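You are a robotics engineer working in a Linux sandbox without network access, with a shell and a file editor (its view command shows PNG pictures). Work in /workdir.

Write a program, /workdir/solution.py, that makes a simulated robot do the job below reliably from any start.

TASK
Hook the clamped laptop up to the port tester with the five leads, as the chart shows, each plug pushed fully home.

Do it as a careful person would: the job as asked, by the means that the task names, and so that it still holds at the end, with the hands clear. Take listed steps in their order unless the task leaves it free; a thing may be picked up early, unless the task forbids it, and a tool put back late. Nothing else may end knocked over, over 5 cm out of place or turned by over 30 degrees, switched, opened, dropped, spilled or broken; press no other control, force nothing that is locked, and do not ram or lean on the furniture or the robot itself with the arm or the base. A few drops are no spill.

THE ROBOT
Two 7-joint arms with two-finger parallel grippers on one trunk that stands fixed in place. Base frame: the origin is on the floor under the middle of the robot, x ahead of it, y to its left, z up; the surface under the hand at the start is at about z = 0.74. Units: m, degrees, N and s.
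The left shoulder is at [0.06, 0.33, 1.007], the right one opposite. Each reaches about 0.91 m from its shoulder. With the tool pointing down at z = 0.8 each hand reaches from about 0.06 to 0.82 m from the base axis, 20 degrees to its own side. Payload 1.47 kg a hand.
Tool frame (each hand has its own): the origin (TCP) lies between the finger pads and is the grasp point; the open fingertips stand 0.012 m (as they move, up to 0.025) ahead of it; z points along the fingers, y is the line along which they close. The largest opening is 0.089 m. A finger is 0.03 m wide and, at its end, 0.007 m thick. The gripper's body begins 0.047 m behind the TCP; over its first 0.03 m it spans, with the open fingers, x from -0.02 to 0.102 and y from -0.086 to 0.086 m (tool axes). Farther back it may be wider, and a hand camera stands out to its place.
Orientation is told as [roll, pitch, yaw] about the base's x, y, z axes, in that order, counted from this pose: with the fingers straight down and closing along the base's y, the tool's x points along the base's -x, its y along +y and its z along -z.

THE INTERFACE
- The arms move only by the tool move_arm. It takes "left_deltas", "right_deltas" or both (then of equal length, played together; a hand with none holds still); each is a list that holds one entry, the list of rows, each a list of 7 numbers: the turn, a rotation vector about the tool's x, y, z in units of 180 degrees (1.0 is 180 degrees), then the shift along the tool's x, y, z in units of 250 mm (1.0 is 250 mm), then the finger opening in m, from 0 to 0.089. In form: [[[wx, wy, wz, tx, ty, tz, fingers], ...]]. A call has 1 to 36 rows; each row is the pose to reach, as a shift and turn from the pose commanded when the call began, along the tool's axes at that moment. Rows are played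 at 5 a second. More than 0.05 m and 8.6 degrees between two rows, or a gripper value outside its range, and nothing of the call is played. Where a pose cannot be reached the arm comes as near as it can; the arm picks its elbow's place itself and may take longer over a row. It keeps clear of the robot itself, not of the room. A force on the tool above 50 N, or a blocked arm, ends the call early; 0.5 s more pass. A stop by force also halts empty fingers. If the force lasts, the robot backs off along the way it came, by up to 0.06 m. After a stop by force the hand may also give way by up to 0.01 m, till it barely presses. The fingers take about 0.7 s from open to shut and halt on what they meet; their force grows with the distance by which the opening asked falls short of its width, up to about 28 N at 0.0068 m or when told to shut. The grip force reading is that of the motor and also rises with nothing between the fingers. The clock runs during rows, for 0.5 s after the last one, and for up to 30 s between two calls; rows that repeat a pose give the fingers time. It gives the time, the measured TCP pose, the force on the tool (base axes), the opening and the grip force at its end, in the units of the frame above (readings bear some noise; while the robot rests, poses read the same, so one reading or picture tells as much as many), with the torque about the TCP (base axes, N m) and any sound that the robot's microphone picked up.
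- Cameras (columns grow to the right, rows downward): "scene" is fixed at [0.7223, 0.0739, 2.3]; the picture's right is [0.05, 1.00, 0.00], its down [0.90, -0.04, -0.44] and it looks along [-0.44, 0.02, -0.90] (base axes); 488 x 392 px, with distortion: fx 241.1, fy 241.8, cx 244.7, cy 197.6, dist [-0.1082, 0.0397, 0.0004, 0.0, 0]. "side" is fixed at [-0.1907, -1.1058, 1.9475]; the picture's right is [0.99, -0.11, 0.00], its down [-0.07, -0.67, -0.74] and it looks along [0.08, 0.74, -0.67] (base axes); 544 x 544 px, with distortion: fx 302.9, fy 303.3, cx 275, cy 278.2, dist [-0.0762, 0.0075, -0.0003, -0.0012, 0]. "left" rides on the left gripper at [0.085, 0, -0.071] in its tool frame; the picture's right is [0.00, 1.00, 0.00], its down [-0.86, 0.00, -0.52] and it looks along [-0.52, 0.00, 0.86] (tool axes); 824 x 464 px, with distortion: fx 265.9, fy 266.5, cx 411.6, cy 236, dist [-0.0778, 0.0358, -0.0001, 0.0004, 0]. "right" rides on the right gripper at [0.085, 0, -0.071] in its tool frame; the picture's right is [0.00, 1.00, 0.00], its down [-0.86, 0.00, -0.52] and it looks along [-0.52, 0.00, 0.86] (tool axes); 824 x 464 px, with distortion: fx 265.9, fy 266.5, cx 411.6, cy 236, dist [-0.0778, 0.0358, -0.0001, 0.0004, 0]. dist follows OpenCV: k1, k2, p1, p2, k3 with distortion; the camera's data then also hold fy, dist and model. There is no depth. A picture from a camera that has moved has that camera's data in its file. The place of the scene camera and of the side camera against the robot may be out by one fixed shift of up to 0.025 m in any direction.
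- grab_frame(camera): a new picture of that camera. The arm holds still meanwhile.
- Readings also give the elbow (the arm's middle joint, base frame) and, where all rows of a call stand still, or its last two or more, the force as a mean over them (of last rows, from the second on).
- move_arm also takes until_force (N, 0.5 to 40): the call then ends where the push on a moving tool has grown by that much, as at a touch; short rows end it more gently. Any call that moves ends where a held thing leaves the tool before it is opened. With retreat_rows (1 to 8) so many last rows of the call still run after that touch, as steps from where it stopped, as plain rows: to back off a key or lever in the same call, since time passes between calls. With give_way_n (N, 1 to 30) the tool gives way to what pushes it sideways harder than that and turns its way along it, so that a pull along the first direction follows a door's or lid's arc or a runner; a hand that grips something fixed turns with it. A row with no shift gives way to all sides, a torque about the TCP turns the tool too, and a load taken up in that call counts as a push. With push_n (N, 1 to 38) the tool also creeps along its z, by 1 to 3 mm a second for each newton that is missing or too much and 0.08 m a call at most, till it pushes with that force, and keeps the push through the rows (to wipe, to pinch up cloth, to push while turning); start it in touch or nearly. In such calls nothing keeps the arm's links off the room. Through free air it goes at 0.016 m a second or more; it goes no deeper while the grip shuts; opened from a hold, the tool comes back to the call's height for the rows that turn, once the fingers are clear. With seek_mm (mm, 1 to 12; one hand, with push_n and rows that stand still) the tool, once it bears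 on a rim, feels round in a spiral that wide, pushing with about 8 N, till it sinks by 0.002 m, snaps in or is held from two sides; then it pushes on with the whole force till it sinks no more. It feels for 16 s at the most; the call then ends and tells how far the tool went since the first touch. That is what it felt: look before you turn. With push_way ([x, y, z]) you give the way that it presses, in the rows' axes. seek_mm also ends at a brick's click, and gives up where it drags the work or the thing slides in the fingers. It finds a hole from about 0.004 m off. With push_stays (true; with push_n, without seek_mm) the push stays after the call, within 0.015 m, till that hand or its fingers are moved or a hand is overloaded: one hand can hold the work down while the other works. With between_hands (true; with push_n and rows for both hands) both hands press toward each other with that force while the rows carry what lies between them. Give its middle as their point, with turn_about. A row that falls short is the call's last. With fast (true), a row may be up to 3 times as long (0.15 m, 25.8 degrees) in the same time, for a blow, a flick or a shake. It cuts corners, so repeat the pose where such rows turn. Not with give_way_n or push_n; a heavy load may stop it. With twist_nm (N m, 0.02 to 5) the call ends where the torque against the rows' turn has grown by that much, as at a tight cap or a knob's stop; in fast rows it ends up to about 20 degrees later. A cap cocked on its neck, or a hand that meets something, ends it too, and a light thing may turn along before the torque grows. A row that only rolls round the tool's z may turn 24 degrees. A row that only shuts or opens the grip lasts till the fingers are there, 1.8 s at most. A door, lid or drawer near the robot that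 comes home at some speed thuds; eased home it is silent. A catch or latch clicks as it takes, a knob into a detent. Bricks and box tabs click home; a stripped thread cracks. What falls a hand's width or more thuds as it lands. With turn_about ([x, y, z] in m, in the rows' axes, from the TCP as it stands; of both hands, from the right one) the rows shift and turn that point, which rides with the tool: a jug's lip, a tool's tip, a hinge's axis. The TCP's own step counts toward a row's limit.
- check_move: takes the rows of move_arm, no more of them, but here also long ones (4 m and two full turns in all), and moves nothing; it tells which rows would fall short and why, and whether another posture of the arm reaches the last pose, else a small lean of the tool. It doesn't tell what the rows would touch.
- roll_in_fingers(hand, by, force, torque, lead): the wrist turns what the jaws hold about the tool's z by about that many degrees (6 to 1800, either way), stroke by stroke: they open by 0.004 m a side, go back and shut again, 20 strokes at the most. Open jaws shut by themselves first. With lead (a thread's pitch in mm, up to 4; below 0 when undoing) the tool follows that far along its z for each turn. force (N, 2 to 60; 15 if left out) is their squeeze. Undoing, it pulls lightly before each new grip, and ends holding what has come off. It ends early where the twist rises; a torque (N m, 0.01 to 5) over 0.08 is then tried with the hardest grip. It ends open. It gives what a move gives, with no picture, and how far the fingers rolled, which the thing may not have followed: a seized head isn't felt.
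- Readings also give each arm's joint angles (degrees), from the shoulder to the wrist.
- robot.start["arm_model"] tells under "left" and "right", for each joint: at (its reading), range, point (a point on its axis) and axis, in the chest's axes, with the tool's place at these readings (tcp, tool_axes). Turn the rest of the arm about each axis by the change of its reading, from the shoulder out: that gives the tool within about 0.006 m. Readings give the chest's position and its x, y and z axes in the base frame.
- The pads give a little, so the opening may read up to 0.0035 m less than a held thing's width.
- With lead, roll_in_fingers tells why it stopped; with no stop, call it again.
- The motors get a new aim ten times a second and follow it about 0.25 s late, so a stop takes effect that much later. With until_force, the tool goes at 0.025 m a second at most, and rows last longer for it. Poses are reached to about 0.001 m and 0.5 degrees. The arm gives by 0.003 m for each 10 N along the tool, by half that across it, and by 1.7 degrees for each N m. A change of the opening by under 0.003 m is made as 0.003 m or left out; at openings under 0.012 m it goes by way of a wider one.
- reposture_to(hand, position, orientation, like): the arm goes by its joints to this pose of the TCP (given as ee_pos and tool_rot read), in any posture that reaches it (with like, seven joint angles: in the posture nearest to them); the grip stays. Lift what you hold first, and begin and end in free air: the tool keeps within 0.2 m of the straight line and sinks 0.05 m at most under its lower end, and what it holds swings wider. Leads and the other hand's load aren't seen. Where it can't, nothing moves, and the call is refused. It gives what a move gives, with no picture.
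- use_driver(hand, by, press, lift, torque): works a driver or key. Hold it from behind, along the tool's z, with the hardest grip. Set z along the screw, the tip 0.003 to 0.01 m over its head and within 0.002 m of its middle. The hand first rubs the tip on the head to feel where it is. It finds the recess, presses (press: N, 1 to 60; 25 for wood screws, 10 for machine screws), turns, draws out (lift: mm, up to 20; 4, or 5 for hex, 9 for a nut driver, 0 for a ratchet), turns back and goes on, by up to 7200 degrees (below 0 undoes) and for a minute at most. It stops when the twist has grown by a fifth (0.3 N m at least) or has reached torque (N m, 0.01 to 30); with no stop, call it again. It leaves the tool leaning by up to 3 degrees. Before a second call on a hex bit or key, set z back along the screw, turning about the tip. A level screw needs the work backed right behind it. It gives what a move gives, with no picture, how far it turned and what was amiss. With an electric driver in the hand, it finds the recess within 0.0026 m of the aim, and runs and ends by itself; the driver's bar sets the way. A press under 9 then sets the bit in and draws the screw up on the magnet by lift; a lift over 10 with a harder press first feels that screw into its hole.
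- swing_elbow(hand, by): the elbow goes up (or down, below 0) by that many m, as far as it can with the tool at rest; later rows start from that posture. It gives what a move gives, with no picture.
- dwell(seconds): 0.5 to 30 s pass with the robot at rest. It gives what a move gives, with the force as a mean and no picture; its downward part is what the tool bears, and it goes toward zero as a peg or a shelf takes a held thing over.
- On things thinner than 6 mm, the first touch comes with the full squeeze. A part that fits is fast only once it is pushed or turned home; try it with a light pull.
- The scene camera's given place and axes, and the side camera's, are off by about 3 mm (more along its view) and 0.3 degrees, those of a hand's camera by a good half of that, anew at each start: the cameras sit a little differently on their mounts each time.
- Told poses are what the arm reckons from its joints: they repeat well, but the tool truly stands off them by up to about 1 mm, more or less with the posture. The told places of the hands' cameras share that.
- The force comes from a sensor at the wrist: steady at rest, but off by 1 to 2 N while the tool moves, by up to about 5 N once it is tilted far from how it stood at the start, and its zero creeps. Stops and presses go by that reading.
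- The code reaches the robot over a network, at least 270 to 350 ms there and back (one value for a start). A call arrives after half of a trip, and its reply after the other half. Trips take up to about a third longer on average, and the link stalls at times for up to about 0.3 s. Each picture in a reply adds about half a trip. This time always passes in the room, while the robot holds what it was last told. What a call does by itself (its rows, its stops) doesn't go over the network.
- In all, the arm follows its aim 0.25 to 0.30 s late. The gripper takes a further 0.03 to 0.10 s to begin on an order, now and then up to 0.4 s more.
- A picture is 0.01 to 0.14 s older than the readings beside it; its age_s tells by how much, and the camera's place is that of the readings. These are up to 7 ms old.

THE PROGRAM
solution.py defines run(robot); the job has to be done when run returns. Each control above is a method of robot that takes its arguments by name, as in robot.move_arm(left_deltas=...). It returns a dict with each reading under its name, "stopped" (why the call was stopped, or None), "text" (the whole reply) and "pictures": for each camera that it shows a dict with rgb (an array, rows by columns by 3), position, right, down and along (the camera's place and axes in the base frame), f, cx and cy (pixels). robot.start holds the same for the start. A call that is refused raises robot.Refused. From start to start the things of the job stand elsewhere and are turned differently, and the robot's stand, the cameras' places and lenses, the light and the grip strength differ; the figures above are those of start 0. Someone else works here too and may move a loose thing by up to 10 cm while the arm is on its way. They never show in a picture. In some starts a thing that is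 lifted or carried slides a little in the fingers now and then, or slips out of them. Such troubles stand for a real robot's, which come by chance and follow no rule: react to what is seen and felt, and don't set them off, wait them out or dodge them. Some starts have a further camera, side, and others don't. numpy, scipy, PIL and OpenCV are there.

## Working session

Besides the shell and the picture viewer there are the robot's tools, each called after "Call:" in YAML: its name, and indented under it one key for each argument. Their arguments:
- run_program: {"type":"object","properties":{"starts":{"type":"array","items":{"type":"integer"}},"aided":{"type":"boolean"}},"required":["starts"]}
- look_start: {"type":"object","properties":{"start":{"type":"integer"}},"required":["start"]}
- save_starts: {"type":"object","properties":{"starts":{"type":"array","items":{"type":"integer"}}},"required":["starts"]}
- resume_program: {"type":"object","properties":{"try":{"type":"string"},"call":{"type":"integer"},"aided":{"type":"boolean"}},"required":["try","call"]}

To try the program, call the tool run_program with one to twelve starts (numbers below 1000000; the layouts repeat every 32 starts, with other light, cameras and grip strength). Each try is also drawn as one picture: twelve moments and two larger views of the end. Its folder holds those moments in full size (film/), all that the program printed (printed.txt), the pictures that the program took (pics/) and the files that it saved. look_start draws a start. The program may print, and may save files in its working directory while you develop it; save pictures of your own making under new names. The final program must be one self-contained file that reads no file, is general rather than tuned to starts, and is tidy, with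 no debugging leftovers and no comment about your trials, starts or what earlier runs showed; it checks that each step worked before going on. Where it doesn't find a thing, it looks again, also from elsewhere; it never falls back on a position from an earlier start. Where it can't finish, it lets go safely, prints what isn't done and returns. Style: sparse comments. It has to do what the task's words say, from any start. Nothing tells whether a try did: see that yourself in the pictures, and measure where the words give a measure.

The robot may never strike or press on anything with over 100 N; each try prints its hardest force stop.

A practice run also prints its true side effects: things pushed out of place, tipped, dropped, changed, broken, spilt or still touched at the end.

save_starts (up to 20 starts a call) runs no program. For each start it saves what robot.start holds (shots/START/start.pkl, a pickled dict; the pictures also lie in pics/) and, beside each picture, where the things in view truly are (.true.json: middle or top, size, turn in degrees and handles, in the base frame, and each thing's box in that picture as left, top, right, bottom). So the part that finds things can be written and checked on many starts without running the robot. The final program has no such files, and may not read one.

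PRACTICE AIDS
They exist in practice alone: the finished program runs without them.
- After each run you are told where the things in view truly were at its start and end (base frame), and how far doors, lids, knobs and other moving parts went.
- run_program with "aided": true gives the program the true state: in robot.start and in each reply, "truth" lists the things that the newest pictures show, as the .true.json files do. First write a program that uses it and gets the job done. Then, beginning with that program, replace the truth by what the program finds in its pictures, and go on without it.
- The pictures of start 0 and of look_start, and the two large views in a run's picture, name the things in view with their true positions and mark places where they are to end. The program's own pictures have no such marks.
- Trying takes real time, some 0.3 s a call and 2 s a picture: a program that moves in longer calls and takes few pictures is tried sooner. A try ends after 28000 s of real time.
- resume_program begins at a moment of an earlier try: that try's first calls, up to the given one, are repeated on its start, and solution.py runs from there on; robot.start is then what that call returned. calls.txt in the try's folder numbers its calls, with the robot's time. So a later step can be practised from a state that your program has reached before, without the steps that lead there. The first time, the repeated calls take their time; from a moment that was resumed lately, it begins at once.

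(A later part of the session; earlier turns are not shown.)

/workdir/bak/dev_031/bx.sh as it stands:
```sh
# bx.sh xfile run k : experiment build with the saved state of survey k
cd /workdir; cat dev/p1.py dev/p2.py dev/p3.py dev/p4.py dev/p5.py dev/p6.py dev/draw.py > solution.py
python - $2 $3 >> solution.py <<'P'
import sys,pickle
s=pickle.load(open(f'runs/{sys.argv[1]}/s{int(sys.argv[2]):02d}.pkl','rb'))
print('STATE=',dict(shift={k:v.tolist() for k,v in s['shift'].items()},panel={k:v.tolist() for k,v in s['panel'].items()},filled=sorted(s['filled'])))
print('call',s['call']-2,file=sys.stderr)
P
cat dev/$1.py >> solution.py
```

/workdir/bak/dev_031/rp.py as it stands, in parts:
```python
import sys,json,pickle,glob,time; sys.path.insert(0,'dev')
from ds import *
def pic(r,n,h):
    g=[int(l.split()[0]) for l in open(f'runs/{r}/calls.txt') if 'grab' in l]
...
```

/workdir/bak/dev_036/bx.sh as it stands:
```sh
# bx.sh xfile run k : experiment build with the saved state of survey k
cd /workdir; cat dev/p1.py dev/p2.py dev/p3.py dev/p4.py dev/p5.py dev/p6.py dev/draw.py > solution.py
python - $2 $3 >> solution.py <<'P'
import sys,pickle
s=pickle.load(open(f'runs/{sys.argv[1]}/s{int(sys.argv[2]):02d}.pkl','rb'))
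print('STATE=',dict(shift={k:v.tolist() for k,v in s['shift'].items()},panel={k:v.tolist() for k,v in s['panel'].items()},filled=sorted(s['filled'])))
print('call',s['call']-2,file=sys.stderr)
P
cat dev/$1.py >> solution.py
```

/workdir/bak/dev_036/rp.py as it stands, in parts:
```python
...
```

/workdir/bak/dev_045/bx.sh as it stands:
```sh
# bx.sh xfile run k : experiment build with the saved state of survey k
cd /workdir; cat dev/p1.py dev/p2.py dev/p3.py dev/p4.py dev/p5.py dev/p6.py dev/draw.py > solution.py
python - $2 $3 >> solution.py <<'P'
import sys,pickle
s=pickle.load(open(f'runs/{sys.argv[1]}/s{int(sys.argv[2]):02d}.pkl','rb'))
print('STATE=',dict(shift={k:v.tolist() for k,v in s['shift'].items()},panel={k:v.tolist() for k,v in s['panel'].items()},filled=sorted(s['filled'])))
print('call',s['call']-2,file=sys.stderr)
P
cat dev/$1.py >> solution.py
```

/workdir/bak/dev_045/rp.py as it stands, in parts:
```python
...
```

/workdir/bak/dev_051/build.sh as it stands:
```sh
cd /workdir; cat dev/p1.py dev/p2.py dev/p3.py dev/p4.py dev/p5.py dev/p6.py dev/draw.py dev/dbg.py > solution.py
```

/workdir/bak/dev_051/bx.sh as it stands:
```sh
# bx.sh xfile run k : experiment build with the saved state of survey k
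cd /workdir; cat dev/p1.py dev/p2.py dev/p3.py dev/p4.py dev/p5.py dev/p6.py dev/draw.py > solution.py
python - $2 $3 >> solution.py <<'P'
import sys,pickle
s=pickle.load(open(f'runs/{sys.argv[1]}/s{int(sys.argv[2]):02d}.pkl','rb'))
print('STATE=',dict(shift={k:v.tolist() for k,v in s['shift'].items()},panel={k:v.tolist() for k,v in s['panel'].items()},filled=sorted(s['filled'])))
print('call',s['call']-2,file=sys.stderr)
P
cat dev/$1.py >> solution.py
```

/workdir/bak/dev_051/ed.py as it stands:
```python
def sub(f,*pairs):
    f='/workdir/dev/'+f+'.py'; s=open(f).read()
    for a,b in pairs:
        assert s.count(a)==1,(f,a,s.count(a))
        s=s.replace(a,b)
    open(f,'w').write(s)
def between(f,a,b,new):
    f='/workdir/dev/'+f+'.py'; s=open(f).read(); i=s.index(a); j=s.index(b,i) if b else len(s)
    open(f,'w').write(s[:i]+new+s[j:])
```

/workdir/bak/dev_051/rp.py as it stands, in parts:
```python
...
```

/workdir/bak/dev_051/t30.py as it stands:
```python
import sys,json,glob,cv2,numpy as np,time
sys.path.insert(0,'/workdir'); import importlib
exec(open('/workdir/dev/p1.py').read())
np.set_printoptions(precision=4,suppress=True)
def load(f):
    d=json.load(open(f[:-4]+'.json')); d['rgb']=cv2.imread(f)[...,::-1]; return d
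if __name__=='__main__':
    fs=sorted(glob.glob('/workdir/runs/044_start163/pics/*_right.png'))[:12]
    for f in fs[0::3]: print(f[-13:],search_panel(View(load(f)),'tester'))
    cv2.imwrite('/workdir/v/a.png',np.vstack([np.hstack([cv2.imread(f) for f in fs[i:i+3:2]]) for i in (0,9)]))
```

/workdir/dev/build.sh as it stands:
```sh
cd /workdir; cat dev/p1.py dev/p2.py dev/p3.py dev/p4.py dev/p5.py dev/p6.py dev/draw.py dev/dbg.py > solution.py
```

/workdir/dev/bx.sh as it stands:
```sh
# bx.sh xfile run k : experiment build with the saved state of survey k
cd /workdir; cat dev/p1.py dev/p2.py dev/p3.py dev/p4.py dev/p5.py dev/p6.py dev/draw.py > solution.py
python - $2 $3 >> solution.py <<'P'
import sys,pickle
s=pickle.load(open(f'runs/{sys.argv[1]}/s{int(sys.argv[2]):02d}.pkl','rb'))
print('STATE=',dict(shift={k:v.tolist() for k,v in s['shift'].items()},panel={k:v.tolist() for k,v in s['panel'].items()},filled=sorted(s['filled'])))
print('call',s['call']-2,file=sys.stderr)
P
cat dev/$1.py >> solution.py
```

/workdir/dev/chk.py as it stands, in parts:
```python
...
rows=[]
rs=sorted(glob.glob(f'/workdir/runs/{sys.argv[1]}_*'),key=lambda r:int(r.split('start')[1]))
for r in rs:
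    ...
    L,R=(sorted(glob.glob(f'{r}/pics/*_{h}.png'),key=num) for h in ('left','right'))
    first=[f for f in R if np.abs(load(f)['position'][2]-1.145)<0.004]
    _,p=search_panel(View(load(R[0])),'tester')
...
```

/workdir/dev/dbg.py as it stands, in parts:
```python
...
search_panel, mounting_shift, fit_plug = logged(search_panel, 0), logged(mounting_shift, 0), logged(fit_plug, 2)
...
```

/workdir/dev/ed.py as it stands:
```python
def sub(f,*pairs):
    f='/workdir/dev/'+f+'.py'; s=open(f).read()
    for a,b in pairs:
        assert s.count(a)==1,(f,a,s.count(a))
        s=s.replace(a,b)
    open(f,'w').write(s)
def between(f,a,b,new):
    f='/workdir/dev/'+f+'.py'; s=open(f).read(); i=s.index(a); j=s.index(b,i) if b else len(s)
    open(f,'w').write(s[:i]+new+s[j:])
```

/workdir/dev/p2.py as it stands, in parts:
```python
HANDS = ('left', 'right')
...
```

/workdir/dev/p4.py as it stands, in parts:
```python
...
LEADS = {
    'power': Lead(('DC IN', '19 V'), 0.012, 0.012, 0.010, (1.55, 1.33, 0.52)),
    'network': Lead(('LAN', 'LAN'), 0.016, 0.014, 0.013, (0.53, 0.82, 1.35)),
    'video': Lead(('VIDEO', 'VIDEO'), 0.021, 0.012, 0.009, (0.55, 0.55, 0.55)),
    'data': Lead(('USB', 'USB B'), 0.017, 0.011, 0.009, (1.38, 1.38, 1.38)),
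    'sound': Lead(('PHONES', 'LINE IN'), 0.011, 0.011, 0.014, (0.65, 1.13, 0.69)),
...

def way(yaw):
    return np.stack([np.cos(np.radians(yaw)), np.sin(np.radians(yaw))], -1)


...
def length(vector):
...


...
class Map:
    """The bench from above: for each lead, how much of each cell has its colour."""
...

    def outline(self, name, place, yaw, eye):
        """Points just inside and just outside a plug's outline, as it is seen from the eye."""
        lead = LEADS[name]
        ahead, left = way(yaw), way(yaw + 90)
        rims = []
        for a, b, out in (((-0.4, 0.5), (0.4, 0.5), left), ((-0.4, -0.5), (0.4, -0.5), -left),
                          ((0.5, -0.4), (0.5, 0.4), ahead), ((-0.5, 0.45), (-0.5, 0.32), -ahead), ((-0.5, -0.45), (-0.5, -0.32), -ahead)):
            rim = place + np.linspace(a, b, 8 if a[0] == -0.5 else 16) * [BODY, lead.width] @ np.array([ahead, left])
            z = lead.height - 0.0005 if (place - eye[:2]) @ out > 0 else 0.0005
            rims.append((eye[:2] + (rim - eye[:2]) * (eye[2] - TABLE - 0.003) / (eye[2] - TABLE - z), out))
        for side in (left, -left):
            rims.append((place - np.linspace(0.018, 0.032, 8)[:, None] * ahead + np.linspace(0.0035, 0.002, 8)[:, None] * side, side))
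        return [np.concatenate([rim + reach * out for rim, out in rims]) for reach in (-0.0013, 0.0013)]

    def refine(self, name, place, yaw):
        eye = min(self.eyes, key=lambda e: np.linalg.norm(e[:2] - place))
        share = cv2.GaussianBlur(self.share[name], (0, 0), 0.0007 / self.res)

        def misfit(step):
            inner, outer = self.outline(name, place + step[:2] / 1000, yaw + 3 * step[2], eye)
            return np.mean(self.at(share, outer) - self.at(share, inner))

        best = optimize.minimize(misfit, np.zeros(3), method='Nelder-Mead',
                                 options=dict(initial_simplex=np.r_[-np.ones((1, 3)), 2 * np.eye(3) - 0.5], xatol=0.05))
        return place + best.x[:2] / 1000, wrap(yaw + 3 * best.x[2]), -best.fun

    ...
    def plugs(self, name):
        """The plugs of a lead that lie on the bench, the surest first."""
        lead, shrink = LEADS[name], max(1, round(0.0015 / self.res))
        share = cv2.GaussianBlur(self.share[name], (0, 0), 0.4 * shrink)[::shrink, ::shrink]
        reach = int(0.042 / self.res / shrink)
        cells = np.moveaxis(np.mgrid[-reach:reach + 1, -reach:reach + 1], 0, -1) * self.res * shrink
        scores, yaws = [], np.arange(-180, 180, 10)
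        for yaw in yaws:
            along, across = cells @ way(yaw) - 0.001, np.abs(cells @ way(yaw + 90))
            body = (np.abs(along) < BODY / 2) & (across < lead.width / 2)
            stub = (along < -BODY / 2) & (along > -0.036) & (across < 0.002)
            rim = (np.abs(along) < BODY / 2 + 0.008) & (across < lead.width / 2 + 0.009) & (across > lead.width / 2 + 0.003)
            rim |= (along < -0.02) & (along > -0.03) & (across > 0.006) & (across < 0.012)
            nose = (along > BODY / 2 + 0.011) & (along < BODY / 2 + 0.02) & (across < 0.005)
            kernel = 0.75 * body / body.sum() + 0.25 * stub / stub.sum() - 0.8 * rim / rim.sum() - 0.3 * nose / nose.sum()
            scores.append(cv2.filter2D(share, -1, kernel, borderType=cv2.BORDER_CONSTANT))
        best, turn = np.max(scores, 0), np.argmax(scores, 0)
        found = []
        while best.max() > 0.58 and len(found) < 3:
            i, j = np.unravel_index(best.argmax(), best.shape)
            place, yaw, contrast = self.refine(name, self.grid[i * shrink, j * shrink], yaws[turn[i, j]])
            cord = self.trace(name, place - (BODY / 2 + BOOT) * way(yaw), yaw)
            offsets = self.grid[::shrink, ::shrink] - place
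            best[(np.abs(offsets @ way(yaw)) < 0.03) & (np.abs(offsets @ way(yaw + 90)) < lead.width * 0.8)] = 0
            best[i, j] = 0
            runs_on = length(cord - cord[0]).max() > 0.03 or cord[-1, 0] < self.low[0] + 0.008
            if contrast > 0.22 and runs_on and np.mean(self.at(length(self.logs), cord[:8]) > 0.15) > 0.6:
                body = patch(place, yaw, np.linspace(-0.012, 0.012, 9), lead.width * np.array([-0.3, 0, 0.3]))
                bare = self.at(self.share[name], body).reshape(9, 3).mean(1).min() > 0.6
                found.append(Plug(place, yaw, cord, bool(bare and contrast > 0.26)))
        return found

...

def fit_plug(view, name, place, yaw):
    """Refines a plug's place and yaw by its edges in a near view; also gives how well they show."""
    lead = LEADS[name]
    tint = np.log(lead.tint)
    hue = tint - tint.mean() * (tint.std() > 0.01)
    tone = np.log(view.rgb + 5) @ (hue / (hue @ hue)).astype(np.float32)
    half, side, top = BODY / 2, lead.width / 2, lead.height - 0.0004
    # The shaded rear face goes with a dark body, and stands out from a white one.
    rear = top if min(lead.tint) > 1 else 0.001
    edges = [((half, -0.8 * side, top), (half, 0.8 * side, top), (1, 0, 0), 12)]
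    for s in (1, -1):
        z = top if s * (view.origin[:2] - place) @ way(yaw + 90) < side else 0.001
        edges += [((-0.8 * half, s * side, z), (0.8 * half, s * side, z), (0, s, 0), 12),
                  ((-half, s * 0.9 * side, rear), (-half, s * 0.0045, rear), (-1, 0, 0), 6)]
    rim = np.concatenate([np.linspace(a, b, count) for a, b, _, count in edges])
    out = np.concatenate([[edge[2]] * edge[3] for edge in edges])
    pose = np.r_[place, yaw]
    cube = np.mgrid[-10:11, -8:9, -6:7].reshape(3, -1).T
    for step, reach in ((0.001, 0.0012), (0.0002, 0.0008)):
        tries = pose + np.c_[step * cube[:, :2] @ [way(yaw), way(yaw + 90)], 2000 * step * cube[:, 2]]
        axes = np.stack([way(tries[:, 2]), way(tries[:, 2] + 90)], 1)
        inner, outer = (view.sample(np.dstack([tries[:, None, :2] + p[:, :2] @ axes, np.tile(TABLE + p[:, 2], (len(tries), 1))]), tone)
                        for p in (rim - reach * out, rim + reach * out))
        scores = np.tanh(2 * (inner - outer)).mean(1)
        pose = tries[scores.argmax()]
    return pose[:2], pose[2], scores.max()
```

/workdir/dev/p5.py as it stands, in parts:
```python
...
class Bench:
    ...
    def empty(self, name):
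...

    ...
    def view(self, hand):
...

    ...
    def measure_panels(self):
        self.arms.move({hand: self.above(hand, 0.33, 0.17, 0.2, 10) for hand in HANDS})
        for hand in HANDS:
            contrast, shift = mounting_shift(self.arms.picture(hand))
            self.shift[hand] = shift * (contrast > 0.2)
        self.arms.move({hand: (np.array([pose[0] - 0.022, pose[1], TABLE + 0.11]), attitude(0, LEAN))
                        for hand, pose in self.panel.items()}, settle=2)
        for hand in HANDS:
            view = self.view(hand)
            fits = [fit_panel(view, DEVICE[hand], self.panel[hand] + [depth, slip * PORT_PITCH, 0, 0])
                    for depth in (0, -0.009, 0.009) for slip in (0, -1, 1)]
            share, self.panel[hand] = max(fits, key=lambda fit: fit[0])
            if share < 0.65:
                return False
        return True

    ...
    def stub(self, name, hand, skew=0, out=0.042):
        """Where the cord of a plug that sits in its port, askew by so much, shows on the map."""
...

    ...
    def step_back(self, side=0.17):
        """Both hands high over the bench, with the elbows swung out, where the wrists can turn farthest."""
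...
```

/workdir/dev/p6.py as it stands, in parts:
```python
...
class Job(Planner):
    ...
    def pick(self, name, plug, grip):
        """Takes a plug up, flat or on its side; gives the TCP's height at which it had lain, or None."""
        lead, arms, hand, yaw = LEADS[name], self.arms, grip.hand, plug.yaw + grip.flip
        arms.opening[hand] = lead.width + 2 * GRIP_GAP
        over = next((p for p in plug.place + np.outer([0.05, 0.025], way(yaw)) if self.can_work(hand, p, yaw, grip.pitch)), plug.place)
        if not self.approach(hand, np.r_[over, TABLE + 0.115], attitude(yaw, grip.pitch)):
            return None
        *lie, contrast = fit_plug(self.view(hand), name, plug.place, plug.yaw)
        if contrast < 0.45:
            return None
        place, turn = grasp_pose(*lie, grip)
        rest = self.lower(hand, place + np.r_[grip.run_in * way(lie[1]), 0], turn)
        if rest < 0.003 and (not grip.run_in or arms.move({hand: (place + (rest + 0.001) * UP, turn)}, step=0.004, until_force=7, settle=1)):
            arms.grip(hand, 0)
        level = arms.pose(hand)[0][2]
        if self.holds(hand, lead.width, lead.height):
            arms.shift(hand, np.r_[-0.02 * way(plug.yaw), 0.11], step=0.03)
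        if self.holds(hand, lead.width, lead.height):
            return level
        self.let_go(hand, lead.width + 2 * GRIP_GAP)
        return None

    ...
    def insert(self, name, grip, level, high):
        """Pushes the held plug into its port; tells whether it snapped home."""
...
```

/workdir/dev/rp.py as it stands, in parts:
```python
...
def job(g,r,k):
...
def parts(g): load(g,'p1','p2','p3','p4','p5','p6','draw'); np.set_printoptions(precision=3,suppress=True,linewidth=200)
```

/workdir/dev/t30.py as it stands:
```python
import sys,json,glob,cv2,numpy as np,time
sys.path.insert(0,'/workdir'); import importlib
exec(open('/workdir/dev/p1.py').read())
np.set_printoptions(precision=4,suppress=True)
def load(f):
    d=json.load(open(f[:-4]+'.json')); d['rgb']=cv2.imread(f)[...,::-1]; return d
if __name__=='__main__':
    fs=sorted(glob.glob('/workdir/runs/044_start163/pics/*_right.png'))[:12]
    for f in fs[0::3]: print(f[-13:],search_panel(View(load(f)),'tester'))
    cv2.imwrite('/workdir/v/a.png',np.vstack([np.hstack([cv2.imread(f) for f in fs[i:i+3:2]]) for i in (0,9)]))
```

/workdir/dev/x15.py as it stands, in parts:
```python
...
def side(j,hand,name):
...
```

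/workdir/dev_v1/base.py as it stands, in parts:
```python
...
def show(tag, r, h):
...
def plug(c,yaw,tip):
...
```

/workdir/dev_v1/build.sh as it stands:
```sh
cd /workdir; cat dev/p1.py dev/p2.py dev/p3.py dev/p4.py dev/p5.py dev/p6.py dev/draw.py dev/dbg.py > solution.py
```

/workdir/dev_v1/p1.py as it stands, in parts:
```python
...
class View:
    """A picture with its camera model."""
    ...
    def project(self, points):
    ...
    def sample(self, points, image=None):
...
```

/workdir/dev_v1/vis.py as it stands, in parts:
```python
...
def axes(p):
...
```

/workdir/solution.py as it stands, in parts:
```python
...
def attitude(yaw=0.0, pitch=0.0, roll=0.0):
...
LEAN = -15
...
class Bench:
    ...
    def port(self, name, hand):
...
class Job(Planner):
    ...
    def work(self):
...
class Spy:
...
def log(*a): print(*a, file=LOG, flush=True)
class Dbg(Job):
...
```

View /workdir/v/a.png

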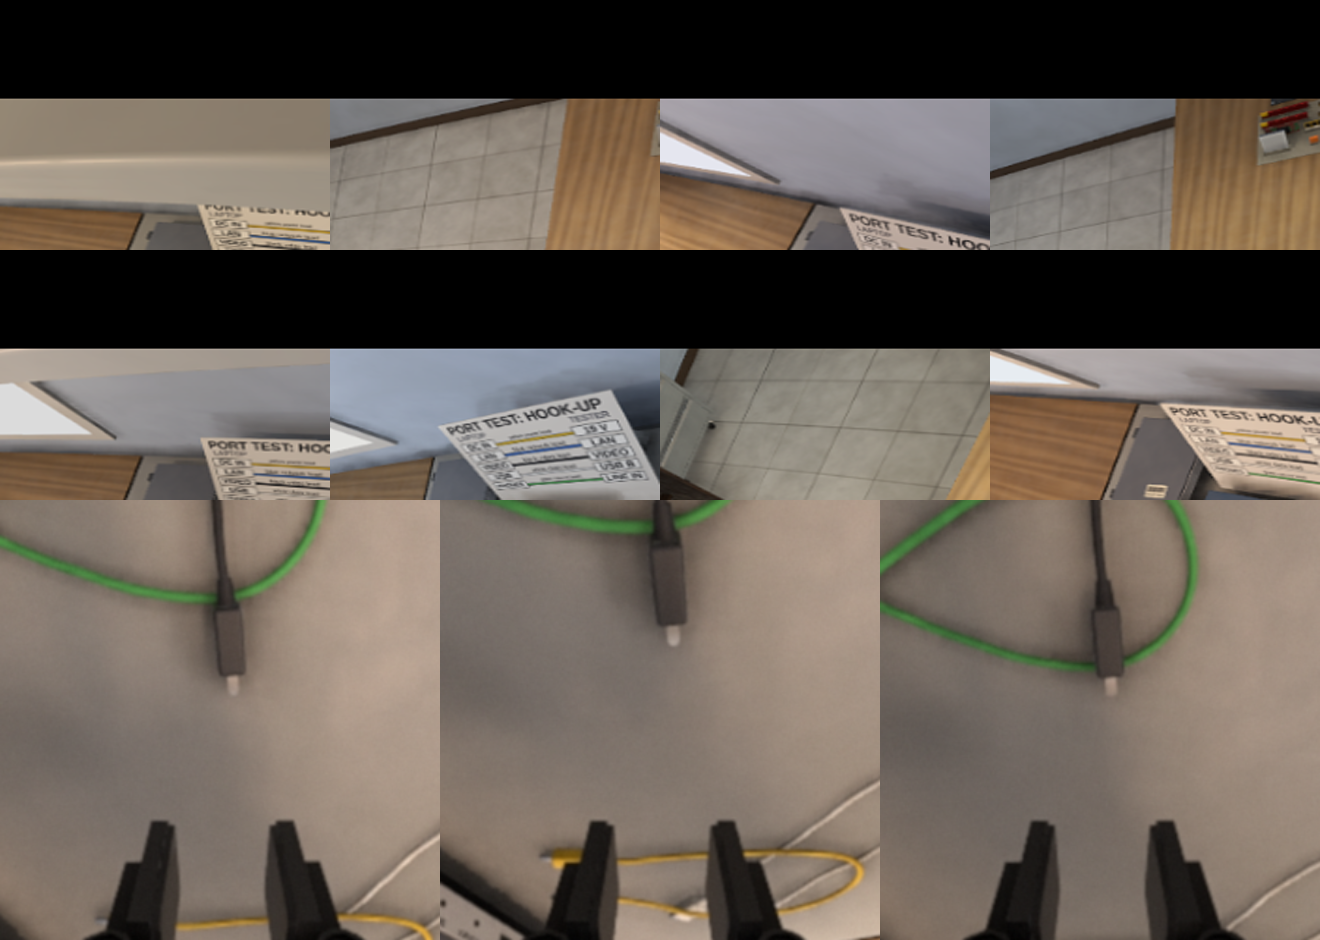

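```bash
cd /workdir; cat runs/0[2-5]*/printed.txt | grep -o '[IL][a-z][0-9~^]*(hand)[^ ]*' | sort | uniq -c; python - <<'E'
import sys; sys.path.insert(0,'dev')
from ed import *
sub('p4',("""def fit_plug(view, name, place, yaw):
    \"\"\"Refines a plug's place and yaw by its edges in a near view; also gives how well they show.\"\"\"
    lead = LEADS[name]
""","""def fit_plug(view, lead, place, yaw):
    \"\"\"Refines a plug's place and yaw by its edges in a near view; also gives how well they show.\"\"\"
"""))
sub('p6',("""        *lie, contrast = fit_plug(self.view(hand), name, plug.place, plug.yaw)
        if contrast < 0.45:
""","""        view = self.view(hand)
        for stance in (lead, lead._replace(width=lead.height, height=lead.width)):
            *lie, contrast = fit_plug(view, stance, plug.place, plug.yaw)
            if contrast > 0.45:
                break
        else:
"""))
E
sh dev/build.sh
cat > dev/t32.py <<'E'
import sys; sys.path.insert(0,'/workdir/dev')
from t30 import *
for p in '234': exec(open(f'/workdir/dev/p{p}.py').read())
import pickle
s=pickle.load(open('/workdir/runs/051_start20/s07.pkl','rb')); H=s['history']
for n,k in (('063',1),('070',2),('089',4)):
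    v=View(load(f'/workdir/runs/051_start20/pics/{n}_left.png'),s['shift']['left']); L=LEADS['video']
    print(H[k][2],[fit_plug(v,l,H[k][2],68) for l in (L,L._replace(width=L.height,height=L.width))])
E
python dev/t32.py
python - <<'E'
import cv2,glob,numpy as np,json
ims=[]
for s in range(16,24):
    best=None
    for f in glob.glob(f'/workdir/runs/051_start{s}/pics/*_right.json')+glob.glob(f'/workdir/runs/051_start{s}/pics/*_left.json')+glob.glob(f'/workdir/runs/051_start{s}/pics/*_side.json'):
        pass
    im=cv2.imread(f'/workdir/runs/051_start{s}/film.png'); ims.append(im[600:1000,:640])
cv2.imwrite('/workdir/v/a.png',np.vstack([np.hstack([i[:,70:570] for i in ims[:4]]),np.hstack([i[:,70:570] for i in ims[4:]])]))
E
```

```text
      1 In(hand)(3)PPPPPPPPPP
[ 0.4262 -0.0408] [(array([ 0.427 , -0.0411]), np.float64(75.2), np.float32(0.3838594)), (array([ 0.4225, -0.0425]), np.float64(73.2), np.float32(0.7462645))]
[ 0.426  -0.0405] [(array([ 0.4255, -0.0412]), np.float64(60.4), np.float32(0.34383187)), (array([ 0.4226, -0.042 ]), np.float64(74.4), np.float32(0.7547013))]
[ 0.414  -0.0685] [(array([ 0.4147, -0.0694]), np.float64(74.4), np.float32(0.3558065)), (array([ 0.4105, -0.0703]), np.float64(76.0), np.float32(0.5957346))]
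```

View /workdir/v/a.png

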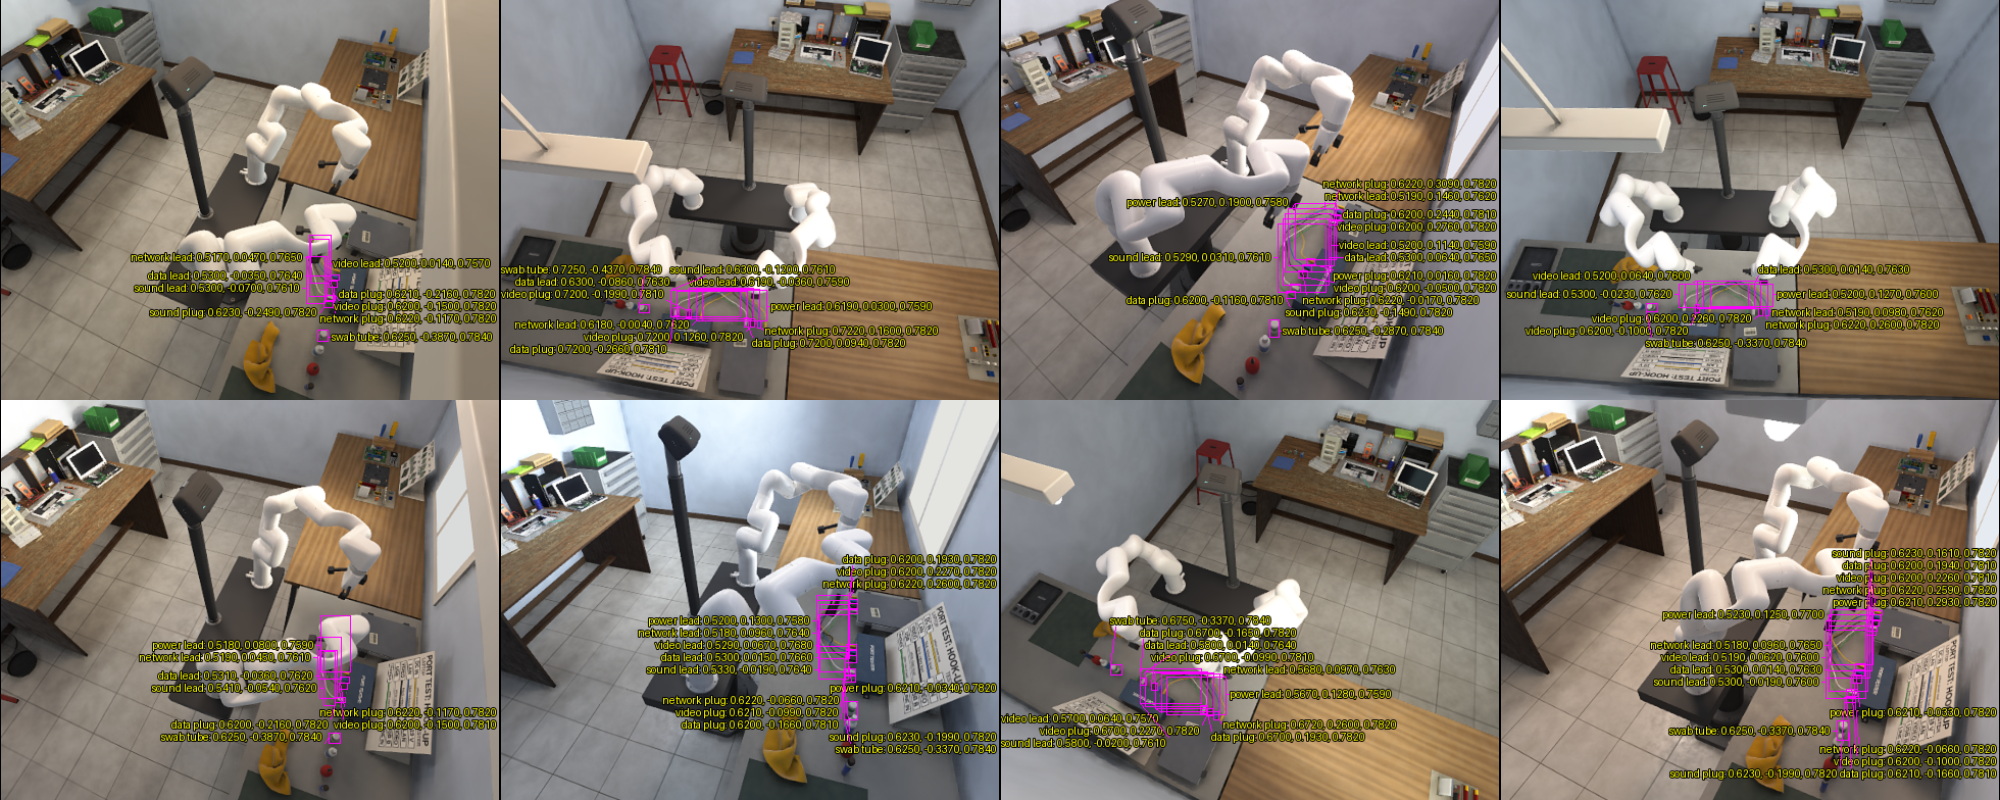

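```bash
cd /workdir; cat > dev/chart.py <<'E'
import sys,glob,cv2,numpy as np
sys.path.insert(0,'/workdir/dev')
from t30 import *
ims=[]
for r in sorted(glob.glob(f'/workdir/runs/{sys.argv[1]}_*'),key=lambda r:int(r.split('start')[1])):
    _,p=search_panel(View(load(r+'/pics/000_right.png')),'tester')
    c=np.array([p[0]+.226,p[1]-.03,.873]); u=np.array([np.sin(np.radians(20)),0,np.cos(np.radians(20))])
    g=c+np.arange(.12,-.14,-.001)[:,None,None]*u+np.arange(.22,-.22,-.001)[None,:,None]*np.array([0,1,0])
    best=(0,None)
    for f in glob.glob(r+'/pics/*.json'):
        d=json.load(open(f))
        if 'position' not in d: continue
        d['rgb']=np.zeros((1,1,3)); v=View(d); q=g[::20,::20]; uv=v.project(q); z=((q-v.origin)@v.axes.T)
        hand='left' in f or 'right' in f
        if not hand: continue
        ok=(z[...,2]>0.05)&(np.hypot(z[...,0],z[...,1])<2*z[...,2])&(uv[...,0]>0)&(uv[...,0]<824)&(uv[...,1]>0)&(uv[...,1]<np.where(abs(uv[...,0]-412)<130,280,np.where(abs(uv[...,0]-412)<300,390,464)))
        sc=ok.mean()**3*np.median(np.linalg.norm(np.diff(uv,axis=0),axis=2))
        if sc>best[0]: best=(sc,f)
    im=View(load(best[1][:-5]+'.png')).sample(g)[...,::-1].astype(np.uint8).copy(); cv2.putText(im,r.split('start')[1],(3,20),0,.7,(0,0,255),2); ims.append(im)
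ims+=[ims[0]*0]*(-len(ims)%4)
cv2.imwrite('/workdir/v/a.png',np.vstack([np.hstack(ims[i:i+4]) for i in range(0,len(ims),4)]))
E
python dev/chart.py 051
```

```text
(no output)
```

View /workdir/v/a.png

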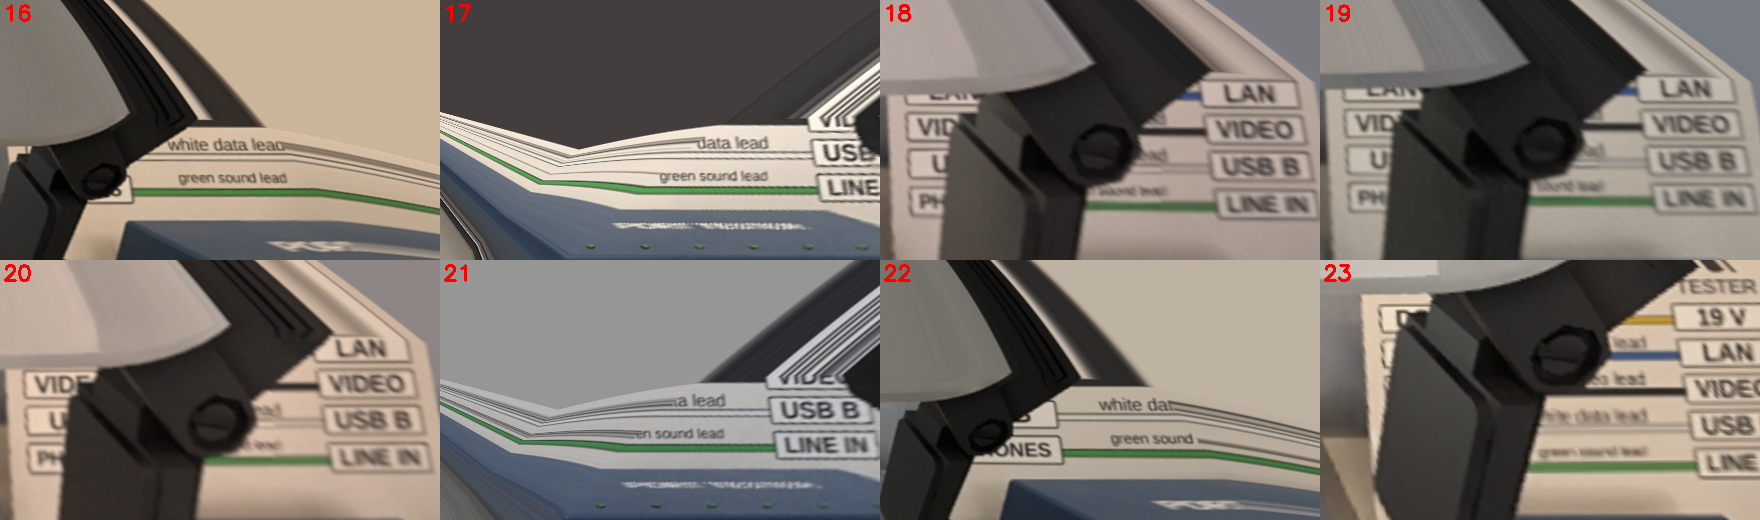

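```bash
cd /workdir; cat > dev/x22.py <<'E'

def run(robot):
    global MOST_STEPS
    MOST_STEPS = STEPS
    j = Dbg(Spy(robot)); s = STATE
    j.shift = {k: np.array(v) for k, v in s['shift'].items()}; j.panel = {k: np.array(v) for k, v in s['panel'].items()}; j.filled = set(map(tuple, s['filled']))
    for n, h in j.filled: j.seats[n, h] = (np.r_[j.port(n, h) - [0.033, 0], 0.8045], attitude(0, LEAN))
    try: j.work()
    except Exception: log(traceback.format_exc()); j.story += ' EXC'
    print(len(j.filled), 'filled', j.story)
E
cat > dev/bw.sh <<'E'
# bw.sh run k steps
cd /workdir; sh dev/bx.sh dbg $1 $2; cat dev/x22.py >> solution.py; echo "STEPS=$3" >> solution.py
E
sh dev/bw.sh 051_start20 1 4
```

```text
call 43
```

Call:
resume_program:
  try: "runs/051_start20"
  call: 43

```text
start 20: the program ran to its end; ended at 205 s after 52 calls; force stops 0; side effects: none; picture: runs/052_start20/film.png
truly, at the start (base frame, m): power lead middle [0.451, 0.193, 0.747]; power plug middle [0.583, 0.161, 0.746], turned -116.0 degrees; power plug middle [0.558, 0.109, 0.746], turned -116.0 degrees; network lead middle [0.401, -0.191, 0.743]; network plug middle [0.535, -0.232, 0.747], turned -119.0 degrees; network plug middle [0.506, -0.282, 0.747], turned -119.0 degrees; video lead middle [0.332, -0.111, 0.743]; video plug middle [0.464, -0.072, 0.746], turned -84.0 degrees; video plug middle [0.469, -0.129, 0.746], turned -89.0 degrees; data lead middle [0.375, 0.171, 0.743]; data plug middle [0.474, 0.266, 0.745], turned -59.0 degrees; data plug middle [0.505, 0.216, 0.745], turned -59.0 degrees; sound lead middle [0.454, -0.158, 0.745]; sound plug middle [0.585, -0.116, 0.745], turned -84.0 degrees; sound plug middle [0.591, -0.174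, 0.745], turned -84.0 degrees
truly, at the end (base frame, m): power lead middle [0.451, 0.193, 0.747]; power plug middle [0.583, 0.161, 0.746], turned -116.0 degrees; power plug middle [0.558, 0.109, 0.746], turned -116.0 degrees; network lead middle [0.401, -0.191, 0.743]; network plug middle [0.535, -0.232, 0.747], turned -119.0 degrees; network plug middle [0.506, -0.282, 0.747], turned -119.0 degrees; video lead middle [0.428, -0.129, 0.768]; video plug middle [0.62, -0.15, 0.781], turned -90.0 degrees; video plug middle [0.357, 0.022, 0.75], turned -83.0 degrees; data lead middle [0.375, 0.171, 0.743]; data plug middle [0.474, 0.266, 0.745], turned -59.0 degrees; data plug middle [0.505, 0.216, 0.745], turned -59.0 degrees; sound lead middle [0.458, -0.109, 0.744]; sound plug middle [0.582, -0.123, 0.745], turned 88.0 degrees; sound plug middle [0.574, -0.175, 0.745], turned 54.0 degrees; swab tube middle [0.625, -0.387, 0.784], turned -90.0 degrees
1 filled  rv Iv dv dv^
```

```bash
cd /workdir; cut -c1-150 runs/052_start20/log.txt; cat dev/ms.py | head -20; python dev/ms.py 052_start20 0 1 2 3 4
```

```text
0 t=117 call 3 relay video c3.0 (0.21 -0.04 69) ('left', 0, 0)  >(0.23 0.00 35)
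    fit_plug 0.37 
    fit_plug 0.70 
1 t=142 call 18 plug_in video c0.3 (0.23 -0.00 48) left 
    fit_plug 0.44 
    fit_plug 0.71 
   !! opening 0.012
   !! opening 0.012
2 t=168 call 33 drag video c1.1 right (0.27 -0.01 39)>(0.30 -0.02 39)
3 t=189 call 44 drag video c1.2 right (0.25 -0.19 11)>(0.24 -0.22 13)
   lower rest 0.0032
import sys,glob; sys.path.insert(0,'dev'); import mont
r=sys.argv[1]; ks=[int(k) for k in sys.argv[2:]]
fs=[f'runs/{r}/m{k:02d}.png' for k in ks]
mont.mont(fs,'v/a.png',3 if len(fs)>4 else 2,z=0.7 if len(fs)>4 else 1)
```

View /workdir/v/a.png

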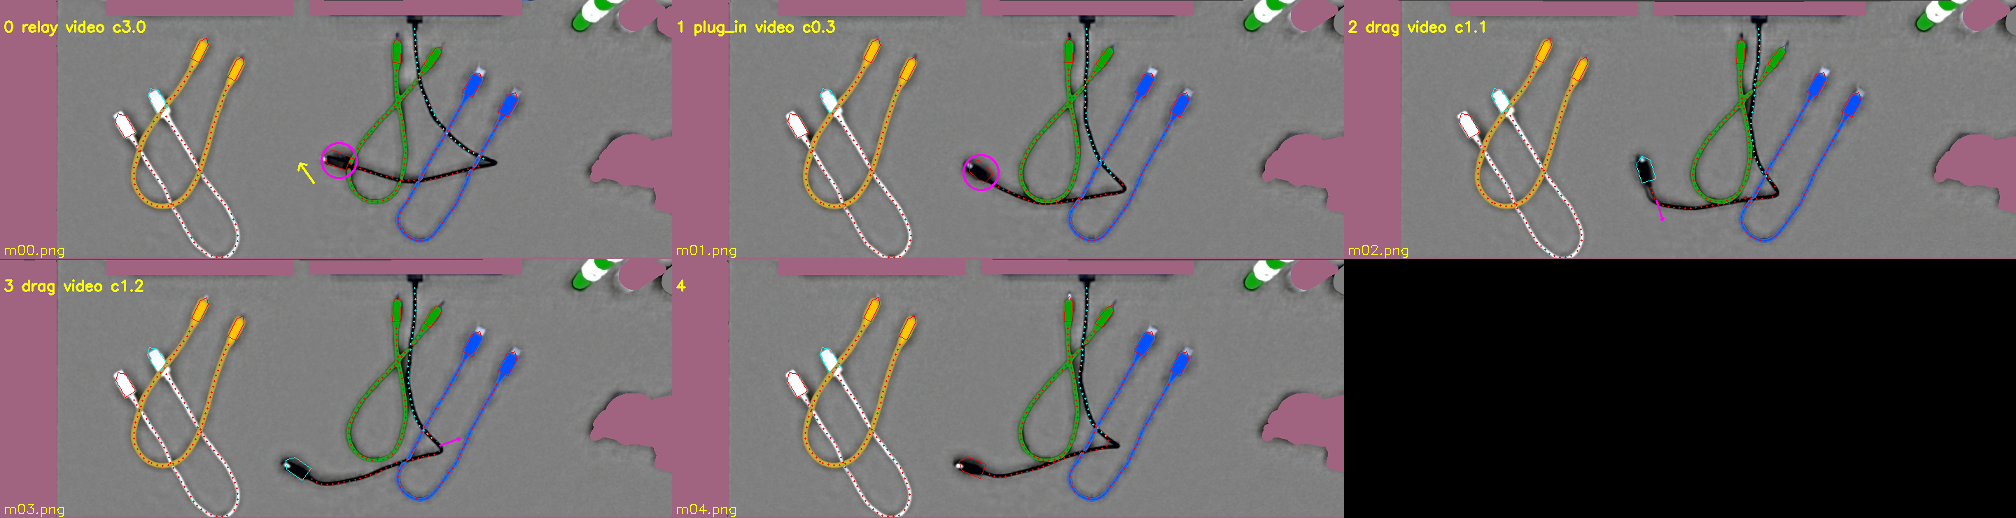

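```bash
cd /workdir; cp dev/p4.py bak/p4_051.py; cat dev/fuzz.py; python - <<'E'
import sys; sys.path.insert(0,'dev')
from ed import *
sub('p4',("""def way(yaw):""","""def stances(name):
    \"\"\"A lead's measures with its plug lying flat and, if that looks different, on its side.\"\"\"
    lead = LEADS[name]
    return [lead] + [lead._replace(width=lead.height, height=lead.width)] * (lead.width > 1.5 * lead.height)


def way(yaw):"""),
("""    def outline(self, name, place, yaw, eye):
        \"\"\"Points just inside and just outside a plug's outline, as it is seen from the eye.\"\"\"
        lead = LEADS[name]
""","""    def outline(self, lead, place, yaw, eye):
        \"\"\"Points just inside and just outside a plug's outline, as it is seen from the eye.\"\"\"
"""),
("def refine(self, name, place, yaw):","def refine(self, name, lead, place, yaw):"),
("self.outline(name, place + step","self.outline(lead, place + step"),
("""        lead, shrink = LEADS[name], max(1, round(0.0015 / self.res))
""","""        shrink = max(1, round(0.0015 / self.res))
"""),
("""        scores, yaws = [], np.arange(-180, 180, 10)
        for yaw in yaws:
            along, across = cells @ way(yaw) - 0.001""","""        scores, lies = [], [(lead, yaw) for lead in stances(name) for yaw in range(-180, 180, 10)]
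        for lead, yaw in lies:
            along, across = cells @ way(yaw) - 0.001"""),
("""            scores.append(cv2.filter2D(share, -1, kernel, borderType=cv2.BORDER_CONSTANT))
        best, turn =""","""            scores.append(cv2.filter2D(share, -1, kernel, borderType=cv2.BORDER_CONSTANT) - 0.1 * (lead != LEADS[name]))
        best, lie ="""),
("""            place, yaw, contrast = self.refine(name, self.grid[i * shrink, j * shrink], yaws[turn[i, j]])
""","""            lead, yaw = lies[lie[i, j]]
            place, yaw, contrast = self.refine(name, lead, self.grid[i * shrink, j * shrink], yaw)
"""),
("(np.abs(offsets @ way(yaw + 90)) < lead.width * 0.8)","(np.abs(offsets @ way(yaw + 90)) < LEADS[name].width * 0.8)"))
sub('p6',("for stance in (lead, lead._replace(width=lead.height, height=lead.width)):","for stance in stances(name):"))
E
sh dev/build.sh; sed -n 1,25p dev/t10.py
```

```text
import sys,traceback; sys.path.insert(0,'dev')
from rp import *
parts(globals())
n=0
fs=[f for pat in sys.argv[1:] for f in sorted(glob.glob(f'runs/{pat}/s[0-9][0-9].pkl'))]
for f in fs:
    r,k=f.split('/')[1],int(f[-6:-4])
    try:
        j=job(globals(),r,k); pic(r,pickle.load(open(f,'rb'))['pics']['left'],'left')
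    except Exception: continue
    try:
        j.survey(); j.next_step(); n+=1
        for name in LEADS:
            if j.plugs[name]: list(j.draws(name)); [j.covers(name,o) for o in LEADS]; len(j.empty(name))==1 and list(j.steps(name))
    except Exception: print(r,k,traceback.format_exc()[-400:],flush=True)
print('done',n,flush=True)
import sys; sys.path.insert(0,'dev')
from rp import *
parts(globals())
ims=[]; full='-v' in sys.argv
for a in sys.argv[1:]:
    if a=='-v': continue
    r,ks=a.split(':')
    for k in ks.split(','):
        j=job(globals(),r,int(k)); was=set(j.filled); t=time.time(); j.survey(); t1=time.time()
        im,P=draw(j.map,j.plugs,j.hung); n,s=j.next_step()
        print(r[-7:],k,was-j.filled or '',s and told(j,n,s),'%.1f %.1f'%(t1-t,time.time()-t1))
        if s: mark(im,P,s)
        if full:
            for n in LEADS:
                if j.plugs[n]: print('   rank %.1f'%j.rank(n),[told(j,n,s) for s in j.steps(n)])
        cv2.putText(im,r[-7:]+':'+k,(5,45),0,0.7,(0,255,255),2); ims.append(im)
mont.mont(ims,'v/a.png',3 if len(ims)>4 else 2,z=0.7 if len(ims)>4 else 1)
```

```bash
cd /workdir; cat > dev/t33.py <<'E'
import sys,traceback; sys.path.insert(0,'dev')
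import cv2; cv2.setNumThreads(1)
from rp import *
parts(globals())
both=stances; n=0
fs=[f for pat in sys.argv[1:] for f in sorted(glob.glob(f'runs/{pat}/s[0-9][0-9].pkl'))]
for f in fs:
    r,k=f.split('/')[1],int(f[-6:-4])
    try:
        j=job(globals(),r,k)
        if not (j.empty('video') or j.empty('data')): continue
        j.step_back(0.17); c=np.array([j.face,j.middle])
        m=Map([j.view(h) for h in HANDS],c+[-0.35,-0.52],c+[0.02,0.44],0.001,j.hidden); j.map=m
    except Exception: continue
    n+=1
    for name in ('video','data'):
        if not j.empty(name): continue
        res=[]
        for stances in (lambda n:[LEADS[n]],both):
            ps=[p for p in m.plugs(name) if all(length(p.place-j.stub(*q))>0.03 for q in j.filled if q[0]==name)]
            ps=sorted(ps,key=lambda p:not p.shows)[:len(j.empty(name))]
            res.append(sorted((int((j.face-p.place[0])*1000),int((p.place[1]-j.middle)*1000),int(p.yaw),int(p.shows)) for p in ps))
        a,b=res
        if len(a)!=len(b) or any(abs(x[0]-y[0])+abs(x[1]-y[1])>6 or abs(x[2]-y[2])>10 or x[3]!=y[3] for x,y in zip(a,b)): print(r,k,name,[x for x in a if x not in b],'->',[x for x in b if x not in a],flush=True)
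print('done',n)
E
export OMP_NUM_THREADS=1; (timeout 560 python dev/t33.py '052*' '038_start103' '051*' > v/o1.txt 2>&1 &) ; timeout 560 python dev/t33.py '044*' '037*' > v/o2.txt 2>&1; sleep 5; cat v/o1.txt v/o2.txt
```

```text
038_start103 51 video [(105, -102, 122, 0)] -> []
038_start103 53 video [] -> [(105, -108, 124, 0)]
038_start103 54 video [] -> [(105, -110, 125, 0)]
038_start103 55 video [] -> [(106, -108, 125, 0)]
038_start103 56 video [] -> [(106, -109, 126, 1)]
051_start18 2 video [] -> [(113, -39, 10, 1)]
051_start20 8 video [] -> [(236, -102, 98, 1)]
051_start20 11 video [(112, -290, 112, 0)] -> [(217, -171, 131, 1)]
done 189
037_start96 4 data [(57, 293, -2, 1)] -> [(59, 293, -1, 1)]
037_start98 9 data [(168, 268, -18, 0)] -> [(165, 273, -7, 1)]
done 333
```

```bash
cd /workdir; cat dev/rp.py; ls runs/052_start20/pics | grep png | tr '\n' ' '; python dev/t10.py 038_start103:1 051_start18:2 051_start20:8,11
```

```text
import sys,json,pickle,glob,time; sys.path.insert(0,'dev')
from ds import *
def pic(r,n,h):
    g=[int(l.split()[0]) for l in open(f'runs/{r}/calls.txt') if 'grab' in l]
    fs=sorted((f[:-4] for f in glob.glob(f'runs/{r}/pics/*.png') if '/000_' not in f),key=lambda f:int(f.split('/')[-1].split('_')[0]))
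    f=fs[next(i for i,c in enumerate(g) if c>=n)]; assert f.endswith(h),f; p=json.load(open(f+'.json')); p['rgb']=cv2.imread(f+'.png')[...,::-1]; return p
class R: start={}
def job(g,r,k):
    s=pickle.load(open(f'runs/{r}/s{k:02d}.pkl','rb')); j=g['Job'](R())
    j.shift,j.panel,j.filled=s['shift'],s['panel'],set(s['filled']); j.history=[(n,g['Step'](0,k,p,())) for n,k,p in s.get('history',[])]
    j.arms.move=lambda *a,**k:True; j.step_back=lambda *a,**k:None; j.arms.picture=lambda h:pic(r,s['pics'][h],h); j.call=s['call']
    return j
def parts(g): load(g,'p1','p2','p3','p4','p5','p6','draw'); np.set_printoptions(precision=3,suppress=True,linewidth=200)
062_left.png 063_right.png 066_left.png 080_left.png 081_right.png 084_left.png 098_left.png 099_right.png 111_left.png 112_right.png 120_left.png 121_right.png tart103 1  drag sound c1.9 left (0.32 -0.06 44)>(0.39 -0.04 44) 1.9 4.5
start18 2  plug_in power c0.2 (0.16 0.07 99) left  1.8 0.4
start20 8  plug_in power c0.2 (0.08 0.10 -27) right  1.8 0.4
start20 11  drag video c5.6 right (0.07 -0.33 -53)>(0.08 -0.36 -58) 1.6 0.4
```

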